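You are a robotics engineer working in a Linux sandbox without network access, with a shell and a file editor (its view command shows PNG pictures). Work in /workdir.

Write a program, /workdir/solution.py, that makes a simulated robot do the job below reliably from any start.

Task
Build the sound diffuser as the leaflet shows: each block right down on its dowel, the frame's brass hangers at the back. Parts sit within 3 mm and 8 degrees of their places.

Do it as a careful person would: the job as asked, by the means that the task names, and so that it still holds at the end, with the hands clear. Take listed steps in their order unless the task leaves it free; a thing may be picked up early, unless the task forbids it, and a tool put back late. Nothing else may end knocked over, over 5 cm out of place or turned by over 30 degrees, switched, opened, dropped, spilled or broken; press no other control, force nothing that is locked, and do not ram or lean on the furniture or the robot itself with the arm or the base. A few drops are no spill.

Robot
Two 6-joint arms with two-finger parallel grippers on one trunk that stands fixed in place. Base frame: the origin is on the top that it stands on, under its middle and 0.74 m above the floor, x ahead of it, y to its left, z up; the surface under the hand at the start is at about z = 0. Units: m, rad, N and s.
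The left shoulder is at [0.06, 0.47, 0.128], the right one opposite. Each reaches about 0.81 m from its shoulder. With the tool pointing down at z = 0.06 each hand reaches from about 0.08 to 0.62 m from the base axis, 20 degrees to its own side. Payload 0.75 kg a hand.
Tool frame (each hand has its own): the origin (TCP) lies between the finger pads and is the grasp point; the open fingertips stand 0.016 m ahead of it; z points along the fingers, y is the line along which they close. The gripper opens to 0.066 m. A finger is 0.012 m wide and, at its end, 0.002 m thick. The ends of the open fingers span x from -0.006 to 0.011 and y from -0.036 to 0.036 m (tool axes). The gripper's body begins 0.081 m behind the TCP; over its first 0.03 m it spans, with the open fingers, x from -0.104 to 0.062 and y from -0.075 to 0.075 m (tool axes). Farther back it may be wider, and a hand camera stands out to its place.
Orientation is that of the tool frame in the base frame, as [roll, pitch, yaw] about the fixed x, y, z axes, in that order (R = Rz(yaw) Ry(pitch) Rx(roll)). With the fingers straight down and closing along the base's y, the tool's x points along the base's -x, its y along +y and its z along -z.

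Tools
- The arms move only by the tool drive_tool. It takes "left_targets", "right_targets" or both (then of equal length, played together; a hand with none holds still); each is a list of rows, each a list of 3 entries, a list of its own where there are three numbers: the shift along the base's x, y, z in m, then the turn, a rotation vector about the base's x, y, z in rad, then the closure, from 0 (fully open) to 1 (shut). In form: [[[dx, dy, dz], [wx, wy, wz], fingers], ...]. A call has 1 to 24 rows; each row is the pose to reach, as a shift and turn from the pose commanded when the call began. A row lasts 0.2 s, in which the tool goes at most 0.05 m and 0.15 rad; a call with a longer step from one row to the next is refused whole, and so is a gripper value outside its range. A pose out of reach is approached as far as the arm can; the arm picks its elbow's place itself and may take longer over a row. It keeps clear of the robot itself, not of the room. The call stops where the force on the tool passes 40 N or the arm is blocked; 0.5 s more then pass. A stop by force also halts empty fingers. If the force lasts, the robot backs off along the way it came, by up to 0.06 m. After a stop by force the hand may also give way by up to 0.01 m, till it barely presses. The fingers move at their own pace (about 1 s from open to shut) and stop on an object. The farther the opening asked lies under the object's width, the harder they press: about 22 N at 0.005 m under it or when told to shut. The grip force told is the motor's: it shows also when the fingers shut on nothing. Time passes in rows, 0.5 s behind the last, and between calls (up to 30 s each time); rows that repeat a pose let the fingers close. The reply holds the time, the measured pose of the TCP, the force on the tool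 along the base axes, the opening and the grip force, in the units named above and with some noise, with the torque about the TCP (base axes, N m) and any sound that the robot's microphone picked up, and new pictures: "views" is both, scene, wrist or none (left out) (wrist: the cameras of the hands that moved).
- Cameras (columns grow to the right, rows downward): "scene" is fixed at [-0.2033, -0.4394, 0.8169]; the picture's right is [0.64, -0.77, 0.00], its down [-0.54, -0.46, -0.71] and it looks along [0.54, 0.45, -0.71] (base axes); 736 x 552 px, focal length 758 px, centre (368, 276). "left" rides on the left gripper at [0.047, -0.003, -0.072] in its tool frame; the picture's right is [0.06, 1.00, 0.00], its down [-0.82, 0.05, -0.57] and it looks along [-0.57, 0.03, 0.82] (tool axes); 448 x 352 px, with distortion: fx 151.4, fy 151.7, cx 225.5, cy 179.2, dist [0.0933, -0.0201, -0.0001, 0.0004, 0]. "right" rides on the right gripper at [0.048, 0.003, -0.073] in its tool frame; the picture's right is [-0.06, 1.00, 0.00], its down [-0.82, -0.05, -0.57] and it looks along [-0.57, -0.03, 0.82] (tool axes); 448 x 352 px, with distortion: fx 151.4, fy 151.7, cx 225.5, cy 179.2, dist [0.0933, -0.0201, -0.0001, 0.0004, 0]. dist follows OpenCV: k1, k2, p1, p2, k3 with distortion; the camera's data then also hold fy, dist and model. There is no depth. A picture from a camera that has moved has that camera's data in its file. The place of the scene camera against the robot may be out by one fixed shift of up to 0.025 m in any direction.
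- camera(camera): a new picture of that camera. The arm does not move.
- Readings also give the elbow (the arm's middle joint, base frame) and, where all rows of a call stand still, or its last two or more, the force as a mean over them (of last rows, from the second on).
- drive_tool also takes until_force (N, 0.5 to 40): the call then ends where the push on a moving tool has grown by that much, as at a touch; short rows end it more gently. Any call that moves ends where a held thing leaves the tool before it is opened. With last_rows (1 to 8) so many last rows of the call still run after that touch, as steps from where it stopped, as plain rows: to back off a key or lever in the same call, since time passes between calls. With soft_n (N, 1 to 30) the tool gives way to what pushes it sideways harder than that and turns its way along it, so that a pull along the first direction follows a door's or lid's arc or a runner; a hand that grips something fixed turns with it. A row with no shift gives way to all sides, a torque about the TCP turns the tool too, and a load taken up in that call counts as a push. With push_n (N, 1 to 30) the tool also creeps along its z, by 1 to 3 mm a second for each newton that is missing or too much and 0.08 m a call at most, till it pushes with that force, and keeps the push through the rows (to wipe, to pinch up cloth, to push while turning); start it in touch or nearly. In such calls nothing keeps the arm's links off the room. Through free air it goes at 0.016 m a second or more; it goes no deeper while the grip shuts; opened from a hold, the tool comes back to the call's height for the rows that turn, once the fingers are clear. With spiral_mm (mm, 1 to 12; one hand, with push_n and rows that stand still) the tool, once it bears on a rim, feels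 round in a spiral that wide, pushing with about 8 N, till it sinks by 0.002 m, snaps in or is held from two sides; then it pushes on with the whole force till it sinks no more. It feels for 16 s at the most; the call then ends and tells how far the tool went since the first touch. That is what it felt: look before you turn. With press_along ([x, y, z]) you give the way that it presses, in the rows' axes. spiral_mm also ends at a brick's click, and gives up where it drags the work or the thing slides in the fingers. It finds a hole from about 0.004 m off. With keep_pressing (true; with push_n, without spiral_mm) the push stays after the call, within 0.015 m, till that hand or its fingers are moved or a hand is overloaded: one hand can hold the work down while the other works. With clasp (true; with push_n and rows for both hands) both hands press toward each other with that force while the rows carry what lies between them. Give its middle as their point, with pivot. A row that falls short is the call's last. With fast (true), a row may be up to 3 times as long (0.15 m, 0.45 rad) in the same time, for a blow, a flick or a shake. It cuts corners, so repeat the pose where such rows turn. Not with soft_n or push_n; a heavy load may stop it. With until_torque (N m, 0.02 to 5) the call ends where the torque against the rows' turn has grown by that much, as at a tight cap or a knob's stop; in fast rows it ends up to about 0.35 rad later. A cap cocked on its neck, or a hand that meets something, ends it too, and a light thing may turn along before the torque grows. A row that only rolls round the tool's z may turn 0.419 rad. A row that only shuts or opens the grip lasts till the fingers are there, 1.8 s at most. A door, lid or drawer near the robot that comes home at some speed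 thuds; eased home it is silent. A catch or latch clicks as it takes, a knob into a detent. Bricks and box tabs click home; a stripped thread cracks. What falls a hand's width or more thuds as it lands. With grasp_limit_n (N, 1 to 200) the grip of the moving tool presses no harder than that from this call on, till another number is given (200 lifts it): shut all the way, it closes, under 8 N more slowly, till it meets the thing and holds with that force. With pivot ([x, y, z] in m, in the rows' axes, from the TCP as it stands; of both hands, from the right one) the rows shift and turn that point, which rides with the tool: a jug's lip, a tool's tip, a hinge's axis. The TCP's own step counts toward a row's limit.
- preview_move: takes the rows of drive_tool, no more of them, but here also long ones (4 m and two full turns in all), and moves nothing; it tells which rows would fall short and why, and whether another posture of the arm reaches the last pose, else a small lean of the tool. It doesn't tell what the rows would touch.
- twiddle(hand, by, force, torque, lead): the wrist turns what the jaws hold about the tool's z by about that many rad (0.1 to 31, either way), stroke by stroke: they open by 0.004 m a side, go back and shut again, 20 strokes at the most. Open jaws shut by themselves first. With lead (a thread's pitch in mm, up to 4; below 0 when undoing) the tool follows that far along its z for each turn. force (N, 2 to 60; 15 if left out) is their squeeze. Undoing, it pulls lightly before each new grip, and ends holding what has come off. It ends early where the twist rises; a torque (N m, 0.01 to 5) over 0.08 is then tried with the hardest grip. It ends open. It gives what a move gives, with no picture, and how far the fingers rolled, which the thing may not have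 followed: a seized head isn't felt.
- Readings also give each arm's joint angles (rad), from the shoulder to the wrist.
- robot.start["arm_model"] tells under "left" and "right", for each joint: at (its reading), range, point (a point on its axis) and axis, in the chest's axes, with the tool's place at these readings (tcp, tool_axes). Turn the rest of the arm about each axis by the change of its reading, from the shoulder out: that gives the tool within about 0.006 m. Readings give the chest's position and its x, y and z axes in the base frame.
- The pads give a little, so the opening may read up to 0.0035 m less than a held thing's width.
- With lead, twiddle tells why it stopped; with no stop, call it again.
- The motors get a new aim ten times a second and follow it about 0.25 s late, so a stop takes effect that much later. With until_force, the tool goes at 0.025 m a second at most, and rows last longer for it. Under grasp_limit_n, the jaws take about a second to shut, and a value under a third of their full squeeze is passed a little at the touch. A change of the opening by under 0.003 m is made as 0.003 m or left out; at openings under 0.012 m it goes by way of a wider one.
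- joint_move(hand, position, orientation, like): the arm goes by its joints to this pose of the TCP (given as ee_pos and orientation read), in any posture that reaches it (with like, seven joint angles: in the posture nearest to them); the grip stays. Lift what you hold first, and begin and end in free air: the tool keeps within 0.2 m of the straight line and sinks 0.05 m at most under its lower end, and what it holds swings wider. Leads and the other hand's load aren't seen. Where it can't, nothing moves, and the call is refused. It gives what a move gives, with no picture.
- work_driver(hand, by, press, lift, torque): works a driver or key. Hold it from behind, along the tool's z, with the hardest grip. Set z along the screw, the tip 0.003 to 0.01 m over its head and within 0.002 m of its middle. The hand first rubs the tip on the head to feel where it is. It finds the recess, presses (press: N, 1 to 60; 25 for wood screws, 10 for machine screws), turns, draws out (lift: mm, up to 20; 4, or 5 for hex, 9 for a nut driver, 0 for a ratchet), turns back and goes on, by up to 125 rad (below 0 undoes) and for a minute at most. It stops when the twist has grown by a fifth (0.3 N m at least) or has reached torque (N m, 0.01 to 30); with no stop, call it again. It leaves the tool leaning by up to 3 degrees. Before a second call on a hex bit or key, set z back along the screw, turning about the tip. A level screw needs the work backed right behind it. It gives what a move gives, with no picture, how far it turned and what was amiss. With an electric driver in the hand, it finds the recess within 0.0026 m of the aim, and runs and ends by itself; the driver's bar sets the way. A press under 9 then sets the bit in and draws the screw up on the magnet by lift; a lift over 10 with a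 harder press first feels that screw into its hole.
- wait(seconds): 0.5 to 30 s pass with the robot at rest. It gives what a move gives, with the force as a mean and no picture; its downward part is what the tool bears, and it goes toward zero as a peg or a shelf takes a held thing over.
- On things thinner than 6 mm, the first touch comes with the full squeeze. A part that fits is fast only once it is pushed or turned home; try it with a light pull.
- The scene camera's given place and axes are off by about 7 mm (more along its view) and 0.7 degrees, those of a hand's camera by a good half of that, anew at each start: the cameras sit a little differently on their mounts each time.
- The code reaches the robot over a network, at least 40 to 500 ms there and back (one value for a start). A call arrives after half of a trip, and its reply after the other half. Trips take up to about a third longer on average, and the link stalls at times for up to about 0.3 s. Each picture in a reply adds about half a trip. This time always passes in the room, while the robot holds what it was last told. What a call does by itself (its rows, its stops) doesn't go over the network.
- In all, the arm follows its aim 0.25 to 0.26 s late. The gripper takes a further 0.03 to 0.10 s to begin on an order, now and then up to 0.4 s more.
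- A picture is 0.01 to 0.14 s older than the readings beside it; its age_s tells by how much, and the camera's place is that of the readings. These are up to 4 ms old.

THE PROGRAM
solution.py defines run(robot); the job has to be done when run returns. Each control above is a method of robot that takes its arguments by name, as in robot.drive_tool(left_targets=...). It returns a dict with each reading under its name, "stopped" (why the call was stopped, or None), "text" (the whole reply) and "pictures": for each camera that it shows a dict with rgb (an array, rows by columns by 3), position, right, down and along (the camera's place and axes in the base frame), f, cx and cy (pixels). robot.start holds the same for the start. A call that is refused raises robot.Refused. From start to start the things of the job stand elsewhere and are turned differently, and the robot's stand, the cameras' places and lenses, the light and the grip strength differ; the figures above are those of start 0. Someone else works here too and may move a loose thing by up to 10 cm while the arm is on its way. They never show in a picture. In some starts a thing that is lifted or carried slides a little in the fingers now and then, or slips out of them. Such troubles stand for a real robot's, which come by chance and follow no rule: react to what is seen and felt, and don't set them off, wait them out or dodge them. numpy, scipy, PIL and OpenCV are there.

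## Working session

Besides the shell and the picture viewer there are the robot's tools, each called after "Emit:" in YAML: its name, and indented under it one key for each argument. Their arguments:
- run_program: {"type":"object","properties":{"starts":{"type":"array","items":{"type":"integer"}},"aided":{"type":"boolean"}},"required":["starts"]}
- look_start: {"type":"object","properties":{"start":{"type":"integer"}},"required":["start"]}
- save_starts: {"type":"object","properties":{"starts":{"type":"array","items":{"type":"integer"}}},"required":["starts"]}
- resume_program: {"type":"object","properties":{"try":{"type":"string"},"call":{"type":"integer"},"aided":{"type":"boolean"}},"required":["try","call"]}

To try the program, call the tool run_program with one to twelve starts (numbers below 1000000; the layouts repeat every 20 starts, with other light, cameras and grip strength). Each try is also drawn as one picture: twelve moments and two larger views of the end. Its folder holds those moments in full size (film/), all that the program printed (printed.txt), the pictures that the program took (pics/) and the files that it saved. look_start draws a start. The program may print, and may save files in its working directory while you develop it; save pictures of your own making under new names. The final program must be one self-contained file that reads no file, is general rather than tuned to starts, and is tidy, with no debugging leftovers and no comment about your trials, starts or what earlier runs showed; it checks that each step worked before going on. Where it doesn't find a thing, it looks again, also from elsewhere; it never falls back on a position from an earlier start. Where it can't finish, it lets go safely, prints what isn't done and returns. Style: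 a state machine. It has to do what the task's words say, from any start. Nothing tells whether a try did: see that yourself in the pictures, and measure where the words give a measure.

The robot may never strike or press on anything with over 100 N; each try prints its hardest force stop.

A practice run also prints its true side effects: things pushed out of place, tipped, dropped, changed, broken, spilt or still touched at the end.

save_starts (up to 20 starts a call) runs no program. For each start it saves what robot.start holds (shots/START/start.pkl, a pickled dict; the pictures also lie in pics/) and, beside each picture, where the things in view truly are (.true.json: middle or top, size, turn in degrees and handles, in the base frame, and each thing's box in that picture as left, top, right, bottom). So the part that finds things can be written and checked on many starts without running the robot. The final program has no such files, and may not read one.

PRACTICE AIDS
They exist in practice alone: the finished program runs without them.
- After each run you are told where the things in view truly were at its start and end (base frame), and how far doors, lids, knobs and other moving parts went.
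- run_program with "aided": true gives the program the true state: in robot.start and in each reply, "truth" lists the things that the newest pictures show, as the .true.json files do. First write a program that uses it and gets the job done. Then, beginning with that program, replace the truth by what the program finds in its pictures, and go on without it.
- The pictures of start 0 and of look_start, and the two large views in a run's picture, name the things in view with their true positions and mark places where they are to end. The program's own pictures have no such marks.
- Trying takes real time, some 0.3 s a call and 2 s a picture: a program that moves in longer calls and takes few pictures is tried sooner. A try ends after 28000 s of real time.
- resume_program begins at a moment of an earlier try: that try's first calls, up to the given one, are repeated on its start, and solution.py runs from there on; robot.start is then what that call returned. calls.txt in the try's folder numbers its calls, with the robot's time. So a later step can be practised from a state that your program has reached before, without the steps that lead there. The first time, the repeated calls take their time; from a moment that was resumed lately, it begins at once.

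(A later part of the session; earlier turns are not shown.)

Emit:
run_program:
  starts: [6000,6001,6002,6003,6004,6005,6006,6007,6008,6009]

```text
start 6000: the program ran to its end; ended at 746 s after 334 calls; force stops 0; side effects: none; picture: runs/052_start6000/film.png
truly, at the start (base frame, m): diffuser frame middle [0.303, 0.055, 0.016], turned -92.0 degrees; extra long block middle [0.388, 0.423, 0.057], turned -83.0 degrees; extra long block middle [0.399, -0.15, 0.057], turned -95.0 degrees; extra long block middle [0.394, 0.354, 0.057], turned -81.0 degrees; long block middle [0.402, -0.22, 0.044], turned -95.0 degrees; long block middle [0.401, 0.283, 0.044], turned -89.0 degrees; extra long block middle [0.401, -0.288, 0.057], turned -92.0 degrees; medium block middle [0.318, 0.414, 0.032], turned -87.0 degrees; long block middle [0.331, -0.149, 0.044], turned -93.0 degrees; long block middle [0.324, 0.343, 0.044], turned -90.0 degrees; medium block middle [0.329, -0.222, 0.032], turned -95.0 degrees; medium block middle [0.332, 0.275, 0.032], turned -80.0 degrees; medium block middle [0.33, -0.29, 0.032], turned -87.0 degrees; medium block middle [0.246, 0.405, 0.032], turned -88.0 degrees; short block middle [0.261, -0.15, 0.019], turned -91.0 degrees; short block middle [0.253, 0.337, 0.019], turned -80.0 degrees
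truly, at the end (base frame, m): diffuser frame middle [0.303, 0.055, 0.016], turned -92.0 degrees; extra long block middle [0.332, 0.151, 0.068], turned -92.0 degrees; extra long block middle [0.327, -0.005, 0.068], turned -92.0 degrees; extra long block middle [0.253, 0.115, 0.068], turned 88.0 degrees; long block middle [0.25, 0.037, 0.055], turned -92.0 degrees; long block middle [0.33, 0.073, 0.055], turned -92.0 degrees; extra long block middle [0.291, 0.075, 0.068], turned -2.0 degrees; medium block middle [0.331, 0.113, 0.043], turned 178.0 degrees; long block middle [0.287, -0.043, 0.055], turned -92.0 degrees; long block middle [0.292, 0.113, 0.055], turned -92.0 degrees; medium block middle [0.327, -0.045, 0.043], turned -92.0 degrees; medium block middle [0.29, 0.035, 0.043], turned 178.0 degrees; medium block middle [0.249, -0.003, 0.043], turned -2.0 degrees; medium block middle [0.254, 0.154, 0.043], turned -92.0 degrees; short block middle [0.289, -0.004, 0.03], turned -2.0 degrees; short block middle [0.294, 0.153, 0.03], turned 178.0 degrees
Setback: the right arm was stopped: stopped in row 5 (right hand): the held thing left the tool; the commanded pose is now the measured one
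Setback: the left arm was stopped: stopped in row 1 (left hand): the held thing left the tool; the commanded pose is now the measured one
Setback: the left arm was stopped: stopped in row 10 (left hand): the held thing left the tool; the commanded pose is now the measured one
Setback: the left arm was stopped: stopped in row 18 (left hand): the held thing left the tool; the commanded pose is now the measured one
The diffuser is built.

start 6001: the program ran to its end; ended at 731 s after 305 calls; force stops 0; side effects: none; picture: runs/052_start6001/film.png
truly, at the start (base frame, m): diffuser frame middle [0.313, 0.093, 0.016], turned -88.0 degrees; extra long block middle [0.391, 0.449, 0.057], turned -86.0 degrees; extra long block middle [0.416, -0.098, 0.057], turned 78.0 degrees; extra long block middle [0.393, 0.38, 0.057], turned -85.0 degrees; long block middle [0.402, -0.17, 0.044], turned -95.0 degrees; long block middle [0.395, 0.308, 0.044], turned -92.0 degrees; extra long block middle [0.401, -0.238, 0.057], turned -92.0 degrees; medium block middle [0.32, 0.444, 0.032], turned -90.0 degrees; long block middle [0.331, -0.1, 0.044], turned -93.0 degrees; long block middle [0.322, 0.373, 0.044], turned -93.0 degrees; medium block middle [0.329, -0.172, 0.032], turned -95.0 degrees; medium block middle [0.327, 0.304, 0.032], turned -83.0 degrees; medium block middle [0.33, -0.24, 0.032], turned -87.0 degrees; medium block middle [0.248, 0.439, 0.032], turned -91.0 degrees; short block middle [0.261, -0.1, 0.019], turned -91.0 degrees; short block middle [0.251, 0.371, 0.019], turned -83.0 degrees
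truly, at the end (base frame, m): diffuser frame middle [0.313, 0.093, 0.016], turned -88.0 degrees; extra long block middle [0.337, 0.192, 0.068], turned -88.0 degrees; extra long block middle [0.3, 0.112, 0.068], turned 92.0 degrees; extra long block middle [0.26, 0.15, 0.068], turned -87.0 degrees; long block middle [0.262, 0.072, 0.055], turned -89.0 degrees; long block middle [0.339, 0.113, 0.055], turned -89.0 degrees; extra long block middle [0.341, 0.035, 0.068], turned 1.0 degrees; medium block middle [0.338, 0.152, 0.043], turned -179.0 degrees; long block middle [0.303, -0.005, 0.055], turned -178.0 degrees; long block middle [0.299, 0.151, 0.055], turned -88.0 degrees; medium block middle [0.342, -0.005, 0.043], turned 2.0 degrees; medium block middle [0.301, 0.072, 0.043], turned -178.0 degrees; medium block middle [0.263, 0.032, 0.043], turned 2.0 degrees; medium block middle [0.259, 0.189, 0.043], turned -89.0 degrees; short block middle [0.302, 0.034, 0.03], turned 2.0 degrees; short block middle [0.298, 0.19, 0.03], turned -178.0 degrees
The diffuser is built.

start 6002: the program ran to its end; ended at 678 s after 312 calls; force stops 0; side effects: none; picture: runs/052_start6002/film.png
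truly, at the start (base frame, m): diffuser frame middle [0.307, 0.109, 0.016], turned -83.0 degrees; extra long block middle [0.398, 0.457, 0.057], turned -90.0 degrees; extra long block middle [0.41, -0.082, 0.057], turned -84.0 degrees; extra long block middle [0.397, 0.388, 0.057], turned -88.0 degrees; long block middle [0.401, -0.164, 0.044], turned -93.0 degrees; long block middle [0.394, 0.317, 0.044], turned -96.0 degrees; extra long block middle [0.412, -0.246, 0.057], turned -23.0 degrees; medium block middle [0.328, 0.457, 0.032], turned -94.0 degrees; long block middle [0.327, -0.096, 0.044], turned -90.0 degrees; long block middle [0.325, 0.386, 0.044], turned -97.0 degrees; medium block middle [0.328, -0.169, 0.032], turned -93.0 degrees; medium block middle [0.325, 0.317, 0.032], turned -87.0 degrees; medium block middle [0.332, -0.237, 0.032], turned -85.0 degrees; medium block middle [0.255, 0.457, 0.032], turned -95.0 degrees; short block middle [0.257, -0.099, 0.019], turned -89.0 degrees; short block middle [0.254, 0.389, 0.019], turned -87.0 degrees
truly, at the end (base frame, m): diffuser frame middle [0.307, 0.109, 0.016], turned -83.0 degrees; extra long block middle [0.248, 0.161, 0.068], turned -82.0 degrees; extra long block middle [0.341, 0.054, 0.068], turned -83.0 degrees; extra long block middle [0.321, 0.209, 0.068], turned -173.0 degrees; long block middle [0.258, 0.083, 0.055], turned 7.0 degrees; long block middle [0.331, 0.131, 0.055], turned -82.0 degrees; extra long block middle [0.292, 0.126, 0.068], turned 7.0 degrees; medium block middle [0.297, 0.087, 0.043], turned -173.0 degrees; long block middle [0.307, 0.01, 0.055], turned -172.0 degrees; long block middle [0.287, 0.166, 0.055], turned -83.0 degrees; medium block middle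 [0.346, 0.015, 0.043], turned -83.0 degrees; medium block middle [0.326, 0.171, 0.043], turned -173.0 degrees; medium block middle [0.263, 0.044, 0.043], turned 7.0 degrees; medium block middle [0.243, 0.2, 0.043], turned -83.0 degrees; short block middle [0.268, 0.005, 0.03], turned 7.0 degrees; short block middle [0.282, 0.204, 0.03], turned -173.0 degrees
Setback: the right arm was stopped: stopped in row 4 (right hand): the held thing left the tool; the commanded pose is now the measured one
The diffuser is built.

start 6003: the program ran to its end; ended at 1151 s after 390 calls; force stops 2, the hardest at 44 N; side effects: none; picture: runs/052_start6003/film.png
truly, at the start (base frame, m): diffuser frame middle [0.327, 0.118, 0.016], turned -82.0 degrees; extra long block middle [0.402, 0.461, 0.057], turned -89.0 degrees; extra long block middle [0.4, -0.105, 0.057], turned -98.0 degrees; extra long block middle [0.401, 0.392, 0.057], turned -87.0 degrees; long block middle [0.399, -0.175, 0.044], turned -98.0 degrees; long block middle [0.399, 0.32, 0.044], turned -95.0 degrees; extra long block middle [0.41, -0.252, 0.057], turned 167.0 degrees; medium block middle [0.331, 0.46, 0.032], turned -93.0 degrees; long block middle [0.332, -0.101, 0.044], turned -95.0 degrees; long block middle [0.33, 0.389, 0.044], turned -96.0 degrees; medium block middle [0.326, -0.173, 0.032], turned -98.0 degrees; medium block middle [0.331, 0.319, 0.032], turned -86.0 degrees; medium block middle [0.324, -0.242, 0.032], turned -90.0 degrees; medium block middle [0.258, 0.458, 0.032], turned -94.0 degrees; short block middle [0.262, -0.098, 0.019], turned -94.0 degrees; short block middle [0.259, 0.39, 0.019], turned -86.0 degrees
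truly, at the end (base frame, m): diffuser frame middle [0.327, 0.118, 0.016], turned -82.0 degrees; extra long block middle [0.402, 0.461, 0.057], turned -89.0 degrees; extra long block middle [0.4, -0.105, 0.057], turned -98.0 degrees; extra long block middle [0.401, 0.392, 0.057], turned -87.0 degrees; long block middle [0.399, -0.175, 0.044], turned -98.0 degrees; long block middle [0.399, 0.32, 0.044], turned -95.0 degrees; extra long block middle [0.41, -0.252, 0.057], turned 167.0 degrees; medium block middle [0.348, 0.607, 0.019], turned -90.0 degrees; long block middle [0.332, -0.101, 0.044], turned -95.0 degrees; long block middle [0.33, 0.389, 0.044], turned -96.0 degrees; medium block middle [0.284, 0.053, 0.043], turned -82.0 degrees; medium block middle [0.344, 0.18, 0.043], turned -171.0 degrees; medium block middle [0.367, 0.025, 0.043], turned 8.0 degrees; medium block middle [0.261, 0.207, 0.043], turned -82.0 degrees; short block middle [0.272, 0.13, 0.03], turned 8.0 degrees; short block middle [0.3, 0.213, 0.03], turned -171.0 degrees
Setback: the block is not where it seemed to be
Setback: the block is not in the fingers as it was
Setback: the block is not in the fingers as it was
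Setback: the block is not where it was put
Setback: the block is not in the fingers as it was
Setback: the block is not in the fingers as it was
Setback: the block is not in the fingers as it was
Setback: the block is not in the fingers as it was
Setback: the block is not in the fingers as it was
Setback: the block is not where it seemed to be
Setback: the left arm was stopped: stopped in row 5 (left hand): the force on the tool passed its limit at 42 N (the readings are from after the stop); the commanded pose is now the measured one
Setback: the block is not in the fingers as it was
Setback: the block is not in the fingers as it was
Setback: the left arm was stopped: stopped in row 6 (left hand): the force on the tool passed its limit at 44 N (the readings are from after the stop); the commanded pose is now the measured one
Setback: the block is not in the fingers as it was
Setback: the block is not in the fingers as it was
Setback: the block is not in the fingers as it was
Setback: the block is not in the fingers as it was
Setback: the block is not where it was put
Not done: 2 of the medium blocks.
Not done: 4 of the long blocks.
Not done: 4 of the extra long blocks.
The diffuser has not passed the last look.

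start 6004: the program ran to its end; ended at 647 s after 311 calls; force stops 0; side effects: none; picture: runs/052_start6004/film.png
truly, at the start (base frame, m): diffuser frame middle [0.316, 0.09, 0.016], turned -89.0 degrees; extra long block middle [0.386, 0.456, 0.057], turned -84.0 degrees; extra long block middle [0.399, -0.1, 0.057], turned -95.0 degrees; extra long block middle [0.391, 0.387, 0.057], turned -82.0 degrees; long block middle [0.402, -0.17, 0.044], turned -95.0 degrees; long block middle [0.396, 0.316, 0.044], turned -90.0 degrees; extra long block middle [0.401, -0.238, 0.057], turned -92.0 degrees; medium block middle [0.316, 0.449, 0.032], turned -88.0 degrees; long block middle [0.331, -0.099, 0.044], turned -93.0 degrees; long block middle [0.32, 0.378, 0.044], turned -91.0 degrees; medium block middle [0.329, -0.172, 0.032], turned -95.0 degrees; medium block middle [0.327, 0.309, 0.032], turned -81.0 degrees; medium block middle [0.33, -0.24, 0.032], turned -87.0 degrees; medium block middle [0.243, 0.441, 0.032], turned -89.0 degrees; short block middle [0.261, -0.1, 0.019], turned -91.0 degrees; short block middle [0.249, 0.374, 0.019], turned -81.0 degrees
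truly, at the end (base frame, m): diffuser frame middle [0.316, 0.09, 0.016], turned -89.0 degrees; extra long block middle [0.341, 0.188, 0.068], turned -90.0 degrees; extra long block middle [0.343, 0.031, 0.068], turned -89.0 degrees; extra long block middle [0.263, 0.148, 0.068], turned -90.0 degrees; long block middle [0.264, 0.07, 0.055], turned -89.0 degrees; long block middle [0.342, 0.11, 0.055], turned -89.0 degrees; extra long block middle [0.303, 0.109, 0.068], turned 1.0 degrees; medium block middle [0.341, 0.148, 0.043], turned -179.0 degrees; long block middle [0.304, -0.008, 0.055], turned -89.0 degrees; long block middle [0.302, 0.149, 0.055], turned -90.0 degrees; medium block middle [0.343, -0.008, 0.043], turned 1.0 degrees; medium block middle [0.303, 0.07, 0.043], turned -179.0 degrees; medium block middle [0.265, 0.03, 0.043], turned 1.0 degrees; medium block middle [0.262, 0.187, 0.043], turned -89.0 degrees; short block middle [0.342, 0.071, 0.03], turned 1.0 degrees; short block middle [0.302, 0.187, 0.03], turned -180.0 degrees
The diffuser is built.

start 6005: the program ran to its end; ended at 657 s after 325 calls; force stops 0; side effects: none; picture: runs/052_start6005/film.png
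truly, at the start (base frame, m): diffuser frame middle [0.311, 0.101, 0.016], turned -81.0 degrees; extra long block middle [0.402, 0.461, 0.057], turned -89.0 degrees; extra long block middle [0.399, -0.101, 0.057], turned -95.0 degrees; extra long block middle [0.401, 0.392, 0.057], turned -87.0 degrees; long block middle [0.402, -0.17, 0.044], turned -95.0 degrees; long block middle [0.399, 0.32, 0.044], turned -95.0 degrees; extra long block middle [0.401, -0.238, 0.057], turned -92.0 degrees; medium block middle [0.331, 0.459, 0.032], turned -93.0 degrees; long block middle [0.331, -0.1, 0.044], turned -93.0 degrees; long block middle [0.33, 0.389, 0.044], turned -96.0 degrees; medium block middle [0.329, -0.172, 0.032], turned -95.0 degrees; medium block middle [0.331, 0.319, 0.032], turned -86.0 degrees; medium block middle [0.33, -0.24, 0.032], turned -87.0 degrees; medium block middle [0.258, 0.458, 0.032], turned -94.0 degrees; short block middle [0.261, -0.1, 0.019], turned -91.0 degrees; short block middle [0.259, 0.39, 0.019], turned -86.0 degrees
truly, at the end (base frame, m): diffuser frame middle [0.311, 0.101, 0.016], turned -81.0 degrees; extra long block middle [0.25, 0.152, 0.068], turned 99.0 degrees; extra long block middle [0.345, 0.047, 0.068], turned -82.0 degrees; extra long block middle [0.322, 0.202, 0.068], turned -82.0 degrees; long block middle [0.262, 0.074, 0.055], turned -81.0 degrees; long block middle [0.334, 0.124, 0.055], turned -81.0 degrees; extra long block middle [0.295, 0.119, 0.068], turned 8.0 degrees; medium block middle [0.328, 0.163, 0.043], turned -172.0 degrees; long block middle [0.312, 0.003, 0.055], turned -81.0 degrees; long block middle [0.289, 0.158, 0.055], turned -81.0 degrees; medium block middle [0.352,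 0.008, 0.043], turned 9.0 degrees; medium block middle [0.301, 0.08, 0.043], turned -171.0 degrees; medium block middle [0.268, 0.035, 0.043], turned 9.0 degrees; medium block middle [0.244, 0.191, 0.043], turned -82.0 degrees; short block middle [0.306, 0.041, 0.03], turned 9.0 degrees; short block middle [0.283, 0.196, 0.03], turned -171.0 degrees
The diffuser is built.

start 6006: the program ran to its end; ended at 635 s after 306 calls; force stops 0; side effects: none; picture: runs/052_start6006/film.png
truly, at the start (base frame, m): diffuser frame middle [0.201, 0.015, 0.016], turned -84.0 degrees; extra long block middle [0.294, 0.369, 0.057], turned 80.0 degrees; extra long block middle [0.312, -0.198, 0.057], turned 57.0 degrees; extra long block middle [0.301, 0.283, 0.057], turned -89.0 degrees; long block middle [0.302, -0.27, 0.044], turned -95.0 degrees; long block middle [0.297, 0.212, 0.044], turned -97.0 degrees; extra long block middle [0.301, -0.338, 0.057], turned -92.0 degrees; medium block middle [0.234, 0.353, 0.032], turned -95.0 degrees; long block middle [0.231, -0.199, 0.044], turned -93.0 degrees; long block middle [0.23, 0.283, 0.044], turned -98.0 degrees; medium block middle [0.229, -0.272, 0.032], turned -95.0 degrees; medium block middle [0.228, 0.213, 0.032], turned -88.0 degrees; medium block middle [0.23, -0.34, 0.032], turned -87.0 degrees; medium block middle [0.161, 0.355, 0.032], turned -96.0 degrees; short block middle [0.161, -0.2, 0.019], turned -91.0 degrees; short block middle [0.159, 0.287, 0.019], turned -88.0 degrees
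truly, at the end (base frame, m): diffuser frame middle [0.202, 0.015, 0.016], turned -84.0 degrees; extra long block middle [0.218, 0.115, 0.068], turned 6.0 degrees; extra long block middle [0.186, 0.033, 0.068], turned 97.0 degrees; extra long block middle [0.144, 0.068, 0.068], turned 97.0 degrees; long block middle [0.152, -0.01, 0.055], turned -83.0 degrees; long block middle [0.226, 0.037, 0.055], turned -84.0 degrees; extra long block middle [0.234, -0.041, 0.068], turned 6.0 degrees; medium block middle [0.191, -0.007, 0.043], turned -174.0 degrees; long block middle [0.199, -0.084, 0.055], turned -84.0 degrees; long block middle [0.183, 0.072, 0.055], turned -84.0 degrees; medium block middle [0.238, -0.08, 0.043], turned -84.0 degrees; medium block middle [0.222, 0.076, 0.043], turned -84.0 degrees; medium block middle [0.156, -0.05, 0.043], turned 6.0 degrees; medium block middle [0.14, 0.107, 0.043], turned -84.0 degrees; short block middle [0.195, -0.045, 0.03], turned 6.0 degrees; short block middle [0.147, 0.028, 0.03], turned 96.0 degrees
The diffuser is built.

start 6007: the program ran to its end; ended at 761 s after 361 calls; force stops 0; side effects: none; picture: runs/052_start6007/film.png
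truly, at the start (base frame, m): diffuser frame middle [0.328, 0.106, 0.016], turned -87.0 degrees; extra long block middle [0.392, 0.451, 0.057], turned -87.0 degrees; extra long block middle [0.399, -0.1, 0.057], turned -95.0 degrees; extra long block middle [0.394, 0.382, 0.057], turned -85.0 degrees; long block middle [0.402, -0.17, 0.044], turned -95.0 degrees; long block middle [0.395, 0.31, 0.044], turned -93.0 degrees; extra long block middle [0.389, -0.25, 0.057], turned -112.0 degrees; medium block middle [0.336, 0.448, 0.032], turned 92.0 degrees; long block middle [0.331, -0.099, 0.044], turned -93.0 degrees; long block middle [0.323, 0.376, 0.044], turned -94.0 degrees; medium block middle [0.329, -0.172, 0.032], turned -95.0 degrees; medium block middle [0.327, 0.307, 0.032], turned -84.0 degrees; medium block middle [0.325, -0.252, 0.032], turned 176.0 degrees; medium block middle [0.249, 0.443, 0.032], turned -92.0 degrees; short block middle [0.261, -0.1, 0.019], turned -91.0 degrees; short block middle [0.252, 0.375, 0.019], turned -84.0 degrees
truly, at the end (base frame, m): diffuser frame middle [0.328, 0.107, 0.016], turned -87.0 degrees; extra long block middle [0.349, 0.206, 0.068], turned -87.0 degrees; extra long block middle [0.314, 0.125, 0.068], turned -87.0 degrees; extra long block middle [0.273, 0.162, 0.068], turned -87.0 degrees; long block middle [0.277, 0.084, 0.055], turned -86.0 degrees; long block middle [0.354, 0.128, 0.055], turned -87.0 degrees; extra long block middle [0.358, 0.05, 0.068], turned -86.0 degrees; medium block middle [0.351, 0.167, 0.043], turned 3.0 degrees; long block middle [0.321, 0.008, 0.055], turned -86.0 degrees; long block middle [0.312, 0.165, 0.055], turned -87.0 degrees; medium block middle [0.316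, 0.086, 0.043], turned 3.0 degrees; medium block middle [0.271, 0.202, 0.043], turned -87.0 degrees; medium block middle [0.28, 0.044, 0.043], turned -86.0 degrees; medium block middle [0.361, 0.01, 0.043], turned -177.0 degrees; short block middle [0.319, 0.047, 0.03], turned 3.0 degrees; short block middle [0.31, 0.203, 0.03], turned -177.0 degrees
Setback: the block is not where it seemed to be
Setback: the left arm was stopped: stopped in row 5 (left hand): the held thing left the tool; the commanded pose is now the measured one
The diffuser is built.

start 6008: the program ran to its end; ended at 751 s after 334 calls; force stops 0; side effects: none; picture: runs/052_start6008/film.png
truly, at the start (base frame, m): diffuser frame middle [0.309, 0.11, 0.016], turned -85.0 degrees; extra long block middle [0.391, 0.454, 0.057], turned -87.0 degrees; extra long block middle [0.379, -0.106, 0.057], turned -13.0 degrees; extra long block middle [0.393, 0.385, 0.057], turned -85.0 degrees; long block middle [0.392, -0.185, 0.044], turned -97.0 degrees; long block middle [0.394, 0.314, 0.044], turned -92.0 degrees; extra long block middle [0.389, -0.254, 0.057], turned -93.0 degrees; medium block middle [0.32, 0.45, 0.032], turned -91.0 degrees; long block middle [0.322, -0.113, 0.044], turned -94.0 degrees; long block middle [0.322, 0.379, 0.044], turned -93.0 degrees; medium block middle [0.318, -0.185, 0.032], turned -97.0 degrees; medium block middle [0.326, 0.31, 0.032], turned -84.0 degrees; medium block middle [0.318, -0.254, 0.032], turned -89.0 degrees; medium block middle [0.248, 0.446, 0.032], turned -92.0 degrees; short block middle [0.253, -0.111, 0.019], turned -93.0 degrees; short block middle [0.251, 0.378, 0.019], turned -84.0 degrees
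truly, at the end (base frame, m): diffuser frame middle [0.309, 0.109, 0.016], turned -85.0 degrees; extra long block middle [0.327, 0.209, 0.068], turned -175.0 degrees; extra long block middle [0.34, 0.053, 0.068], turned 6.0 degrees; extra long block middle [0.252, 0.164, 0.068], turned -84.0 degrees; long block middle [0.259, 0.086, 0.055], turned -85.0 degrees; long block middle [0.333, 0.131, 0.055], turned -85.0 degrees; extra long block middle [0.294, 0.128, 0.068], turned 5.0 degrees; medium block middle [0.33, 0.17, 0.043], turned -175.0 degrees; long block middle [0.305, 0.011, 0.055], turned -85.0 degrees; long block middle [0.291, 0.167, 0.055], turned -85.0 degrees; medium block middle [0.262, 0.046, 0.043], turned 5.0 degrees; medium block middle [0.298, 0.089, 0.043], turned -175.0 degrees; medium block middle [0.344, 0.014, 0.043], turned 6.0 degrees; medium block middle [0.249, 0.203, 0.043], turned -85.0 degrees; short block middle [0.337, 0.092, 0.03], turned 5.0 degrees; short block middle [0.288, 0.206, 0.03], turned -175.0 degrees
The diffuser is built.

start 6009: the program ran to its end; ended at 672 s after 333 calls; force stops 0; side effects: none; picture: runs/052_start6009/film.png
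truly, at the start (base frame, m): diffuser frame middle [0.322, 0.102, 0.016], turned -92.0 degrees; extra long block middle [0.387, 0.463, 0.057], turned -84.0 degrees; extra long block middle [0.399, -0.1, 0.057], turned -95.0 degrees; extra long block middle [0.392, 0.394, 0.057], turned -83.0 degrees; long block middle [0.402, -0.17, 0.044], turned -95.0 degrees; long block middle [0.396, 0.323, 0.044], turned -90.0 degrees; extra long block middle [0.401, -0.238, 0.057], turned -92.0 degrees; medium block middle [0.317, 0.456, 0.032], turned -89.0 degrees; long block middle [0.317, -0.101, 0.044], turned 7.0 degrees; long block middle [0.321, 0.386, 0.044], turned -91.0 degrees; medium block middle [0.329, -0.172, 0.032], turned -95.0 degrees; medium block middle [0.328, 0.316, 0.032], turned -82.0 degrees; medium block middle [0.336, -0.255, 0.032], turned 73.0 degrees; medium block middle [0.245, 0.449, 0.032], turned -90.0 degrees; short block middle [0.261, -0.1, 0.019], turned -91.0 degrees; short block middle [0.25, 0.381, 0.019], turned -81.0 degrees
truly, at the end (base frame, m): diffuser frame middle [0.322, 0.102, 0.016], turned -92.0 degrees; extra long block middle [0.352, 0.199, 0.068], turned -93.0 degrees; extra long block middle [0.31, 0.122, 0.068], turned -2.0 degrees; extra long block middle [0.273, 0.163, 0.068], turned -91.0 degrees; long block middle [0.269, 0.085, 0.055], turned -92.0 degrees; long block middle [0.349, 0.12, 0.055], turned -92.0 degrees; extra long block middle [0.346, 0.043, 0.068], turned -2.0 degrees; medium block middle [0.351, 0.16, 0.043], turned -92.0 degrees; long block middle [0.305, 0.005, 0.055], turned -91.0 degrees; long block middle [0.312, 0.162, 0.055], turned -92.0 degrees; medium block middle [0.344, 0.003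, 0.043], turned 178.0 degrees; medium block middle [0.308, 0.083, 0.043], turned 177.0 degrees; medium block middle [0.268, 0.045, 0.043], turned 178.0 degrees; medium block middle [0.274, 0.203, 0.043], turned -92.0 degrees; short block middle [0.347, 0.081, 0.03], turned -2.0 degrees; short block middle [0.313, 0.2, 0.03], turned 178.0 degrees
Setback: the block is not where it seemed to be
The diffuser is built.
```

View /workdir/runs/052_start6003/film.png

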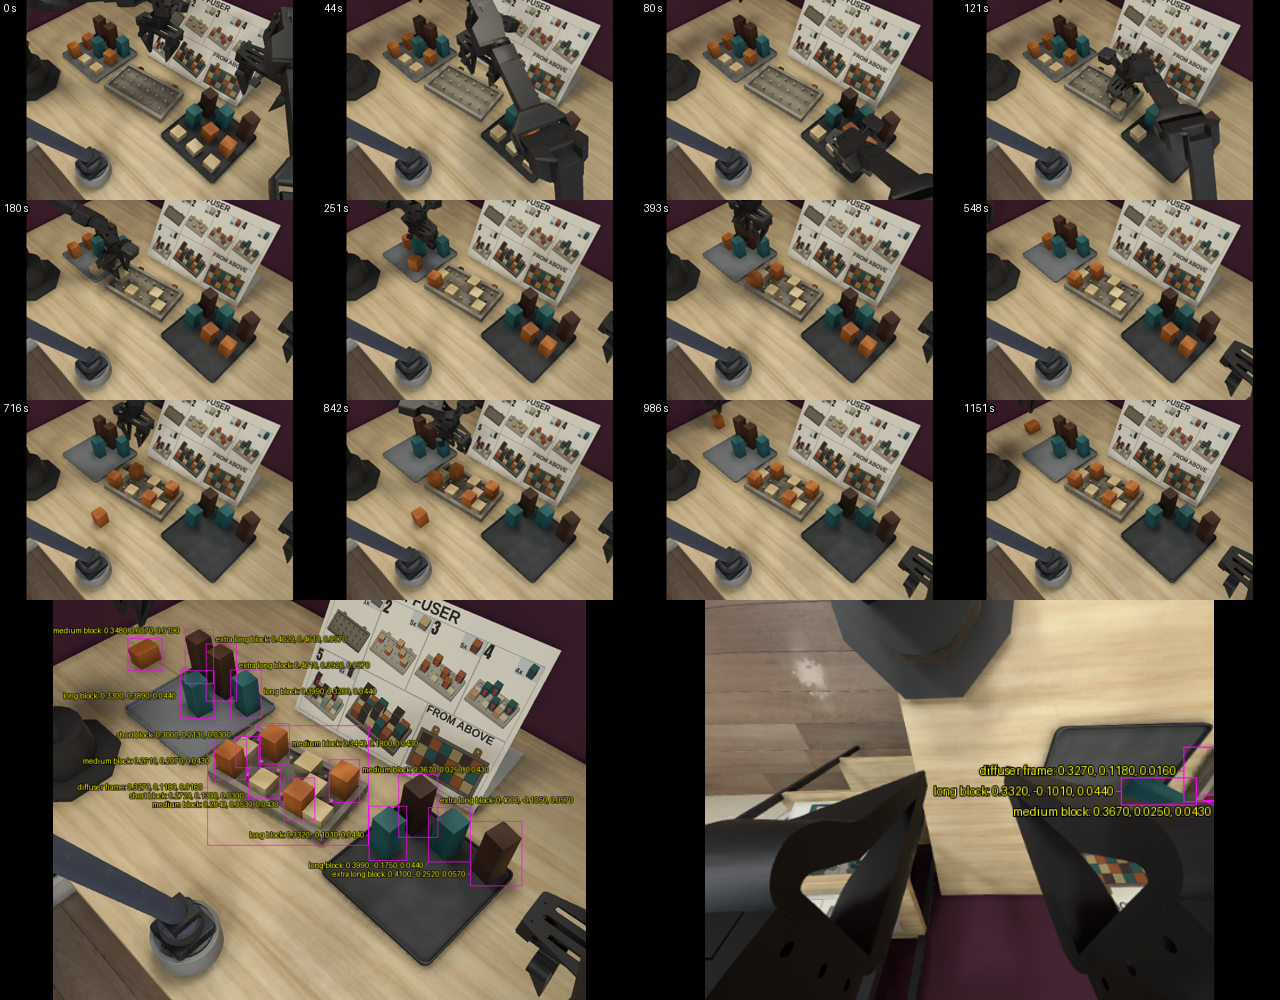

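```bash
cd /workdir && ls runs/052_start6003 && ls runs/052_start6003/pics | wc -l && ls runs/052_start6003/pics | head -20 && cat runs/052_start6003/printed.txt | head -5 && sed -n 100,150p runs/052_start6003/calls.txt | tr '\n' ';'; cat rp.py
```

```text
calls.txt
film
film.png
pics
printed.txt
solution.py
568
000_left.json
000_left.png
000_right.json
000_right.png
000_scene.json
000_scene.png
002_left.json
002_left.png
003_left.json
003_left.png
005_left.json
005_left.png
006_left.json
006_left.png
008_left.json
008_left.png
009_left.json
009_left.png
011_left.json
011_left.png
Setback: the block is not where it seemed to be
Setback: the block is not in the fingers as it was
Setback: the block is not in the fingers as it was
Setback: the block is not where it was put
Setback: the block is not in the fingers as it was
100 247.0 s drive_tool;101 251.0 s drive_tool;102 252.8 s drive_tool;103 254.5 s drive_tool;104 257.2 s drive_tool;105 260.6 s drive_tool;106 265.4 s drive_tool;107 268.9 s drive_tool;108 272.9 s drive_tool;109 276.3 s drive_tool;110 278.1 s drive_tool;111 279.8 s drive_tool;112 281.6 s drive_tool;113 283.2 s drive_tool;114 287.7 s drive_tool;115 289.9 s drive_tool;116 292.3 s drive_tool;117 293.6 s drive_tool;118 296.1 s drive_tool;119 298.0 s drive_tool;120 300.7 s drive_tool;121 304.5 s drive_tool;122 310.1 s drive_tool;123 312.5 s drive_tool;124 314.9 s drive_tool;125 316.2 s drive_tool;126 318.7 s drive_tool;127 320.6 s drive_tool;128 323.4 s drive_tool;129 327.2 s drive_tool;130 332.8 s drive_tool;131 335.1 s drive_tool;132 337.5 s drive_tool;133 338.9 s drive_tool;134 341.5 s drive_tool;135 343.6 s drive_tool;136 345.8 s drive_tool;137 347.5 s drive_tool;138 348.9 s drive_tool;139 350.9 s drive_tool;140 354.7 s drive_tool;141 358.0 s drive_tool;142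 362.2 s drive_tool;143 364.7 s drive_tool;144 368.7 s drive_tool;145 372.2 s drive_tool;146 374.5 s drive_tool;147 377.9 s drive_tool;148 382.4 s drive_tool;149 386.6 s drive_tool;150 390.1 s drive_tool;# offline replay: rp.py RUN [checkpoint]  (logs and overlays go to v/)
import sys,pickle,os,glob
os.chdir('/workdir/v')
exec(open('/workdir/core.py').read()+open('/workdir/dev.py').read())
d='/workdir/runs/'+sys.argv[1]
calls=pickle.load(open(d+'/calls.pkl','rb'))
if len(sys.argv)>2:
    n=int(sys.argv[2].split('_')[1]); first=int(sorted(glob.glob(d+'/ck_*'))[0].split('ck_')[1].split('_')[0]) if 'arm_model' not in calls[0] else 0
    k=n-first; last=int(sys.argv[3])-first if len(sys.argv)>3 else 10**6
    tap=Tap(None,[calls[k][2] if k else calls[0]]+calls[k+1:last+1]); job=resume(tap,d+'/'+sys.argv[2]+'.pkl')
else:
    tap=Tap(None,calls); job=Dev(tap)
try: job.run()
except AttributeError as e: print('end',e) if 'NoneType' in str(e) and 'drive_tool' in str(e) else traceback.print_exc()
```

```bash
cd /workdir && ls && md5sum solution.py final_v3.py && wc -l src/*.py && cat cfg0.py && cat build.py
```

```text
a1.txt
a2.py
a2.txt
a3.py
b1.py
b2.py
b3.py
brief.py
build.py
c1.py
cal0.py
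cal1.py
cal2.py
cap.py
cfg.py
cfg0.py
cfg1.py
cfg_false.py
cfg_lim1.py
cfg_r.py
col0.py
core.py
dbg.py
dev.py
drops.py
drops_1.pkl
drops_2.pkl
e1.py
e2.py
e3.py
e4.py
e5.py
e_unkink.py
e_unkink2.py
e_unkink3.py
ed.py
end_038.png
endmont.py
ends038.txt
exp1.py
exp10.py
exp11.py
exp12.py
exp13.py
exp2.py
exp3.py
exp4.py
exp5.py
exp6.py
exp7.py
exp8.py
exp9.py
f1.py
f2.py
f3.py
f4.py
fake.py
final_v2.py
final_v3.py
fing.pkl
fingers.pkl
g1.py
g2.py
g3.py
g4.npy
g4.py
h1.py
h2.py
init.pkl
ins.py
jl.py
k2.py
k3.py
kin0.py
kin1.py
lag.py
lag2.py
lag3.py
ld.py
lf.py
log.txt
m.png
m2.py
mc.py
mc1.err
mc1.txt
mc1_old.txt
mc2.err
mc2.txt
mc2_old.txt
mont.py
mv.py
pics
poses.pkl
r_new.pkl
r_old.pkl
rp.py
runs
s1.py
s2.py
s3.py
s4.py
sheet.py
shots
show.py
solution.py
src
src_v1
src_v2
src_v3
src_v4
src_v5
src_v6
src_v7
src_v7b
src_v8
src_v9
st1.py
start0
t1.py
t10.py
t11.py
t12.py
t13.py
t14.py
t15.py
t2.py
t3.py
t4.py
t5.py
t6.py
t7.py
t8.py
t9.py
t_82106.py
t_joint.py
t_starts.py
v
verify.py
zoom.py
98d48186b861f65346e5b6138393b30a  solution.py
98d48186b861f65346e5b6138393b30a  final_v3.py
   136 src/00_head.py
   192 src/10_things.py
   193 src/20_picture.py
   236 src/30_arm.py
   245 src/40_filter.py
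   324 src/50_search.py
   282 src/60_room.py
   192 src/70_body.py
   578 src/80_job.py
  2378 total

import glob,sys
parts=sorted(glob.glob('/workdir/src/[0-9]*.py'))
core=''.join(open(p).read() for p in parts)
open('/workdir/core.py','w').write(core)
if len(sys.argv)>1:
    extra=''.join(open(f).read() for f in sys.argv[1:] if f!='final')
    open('/workdir/solution.py','w').write(core+extra)
```

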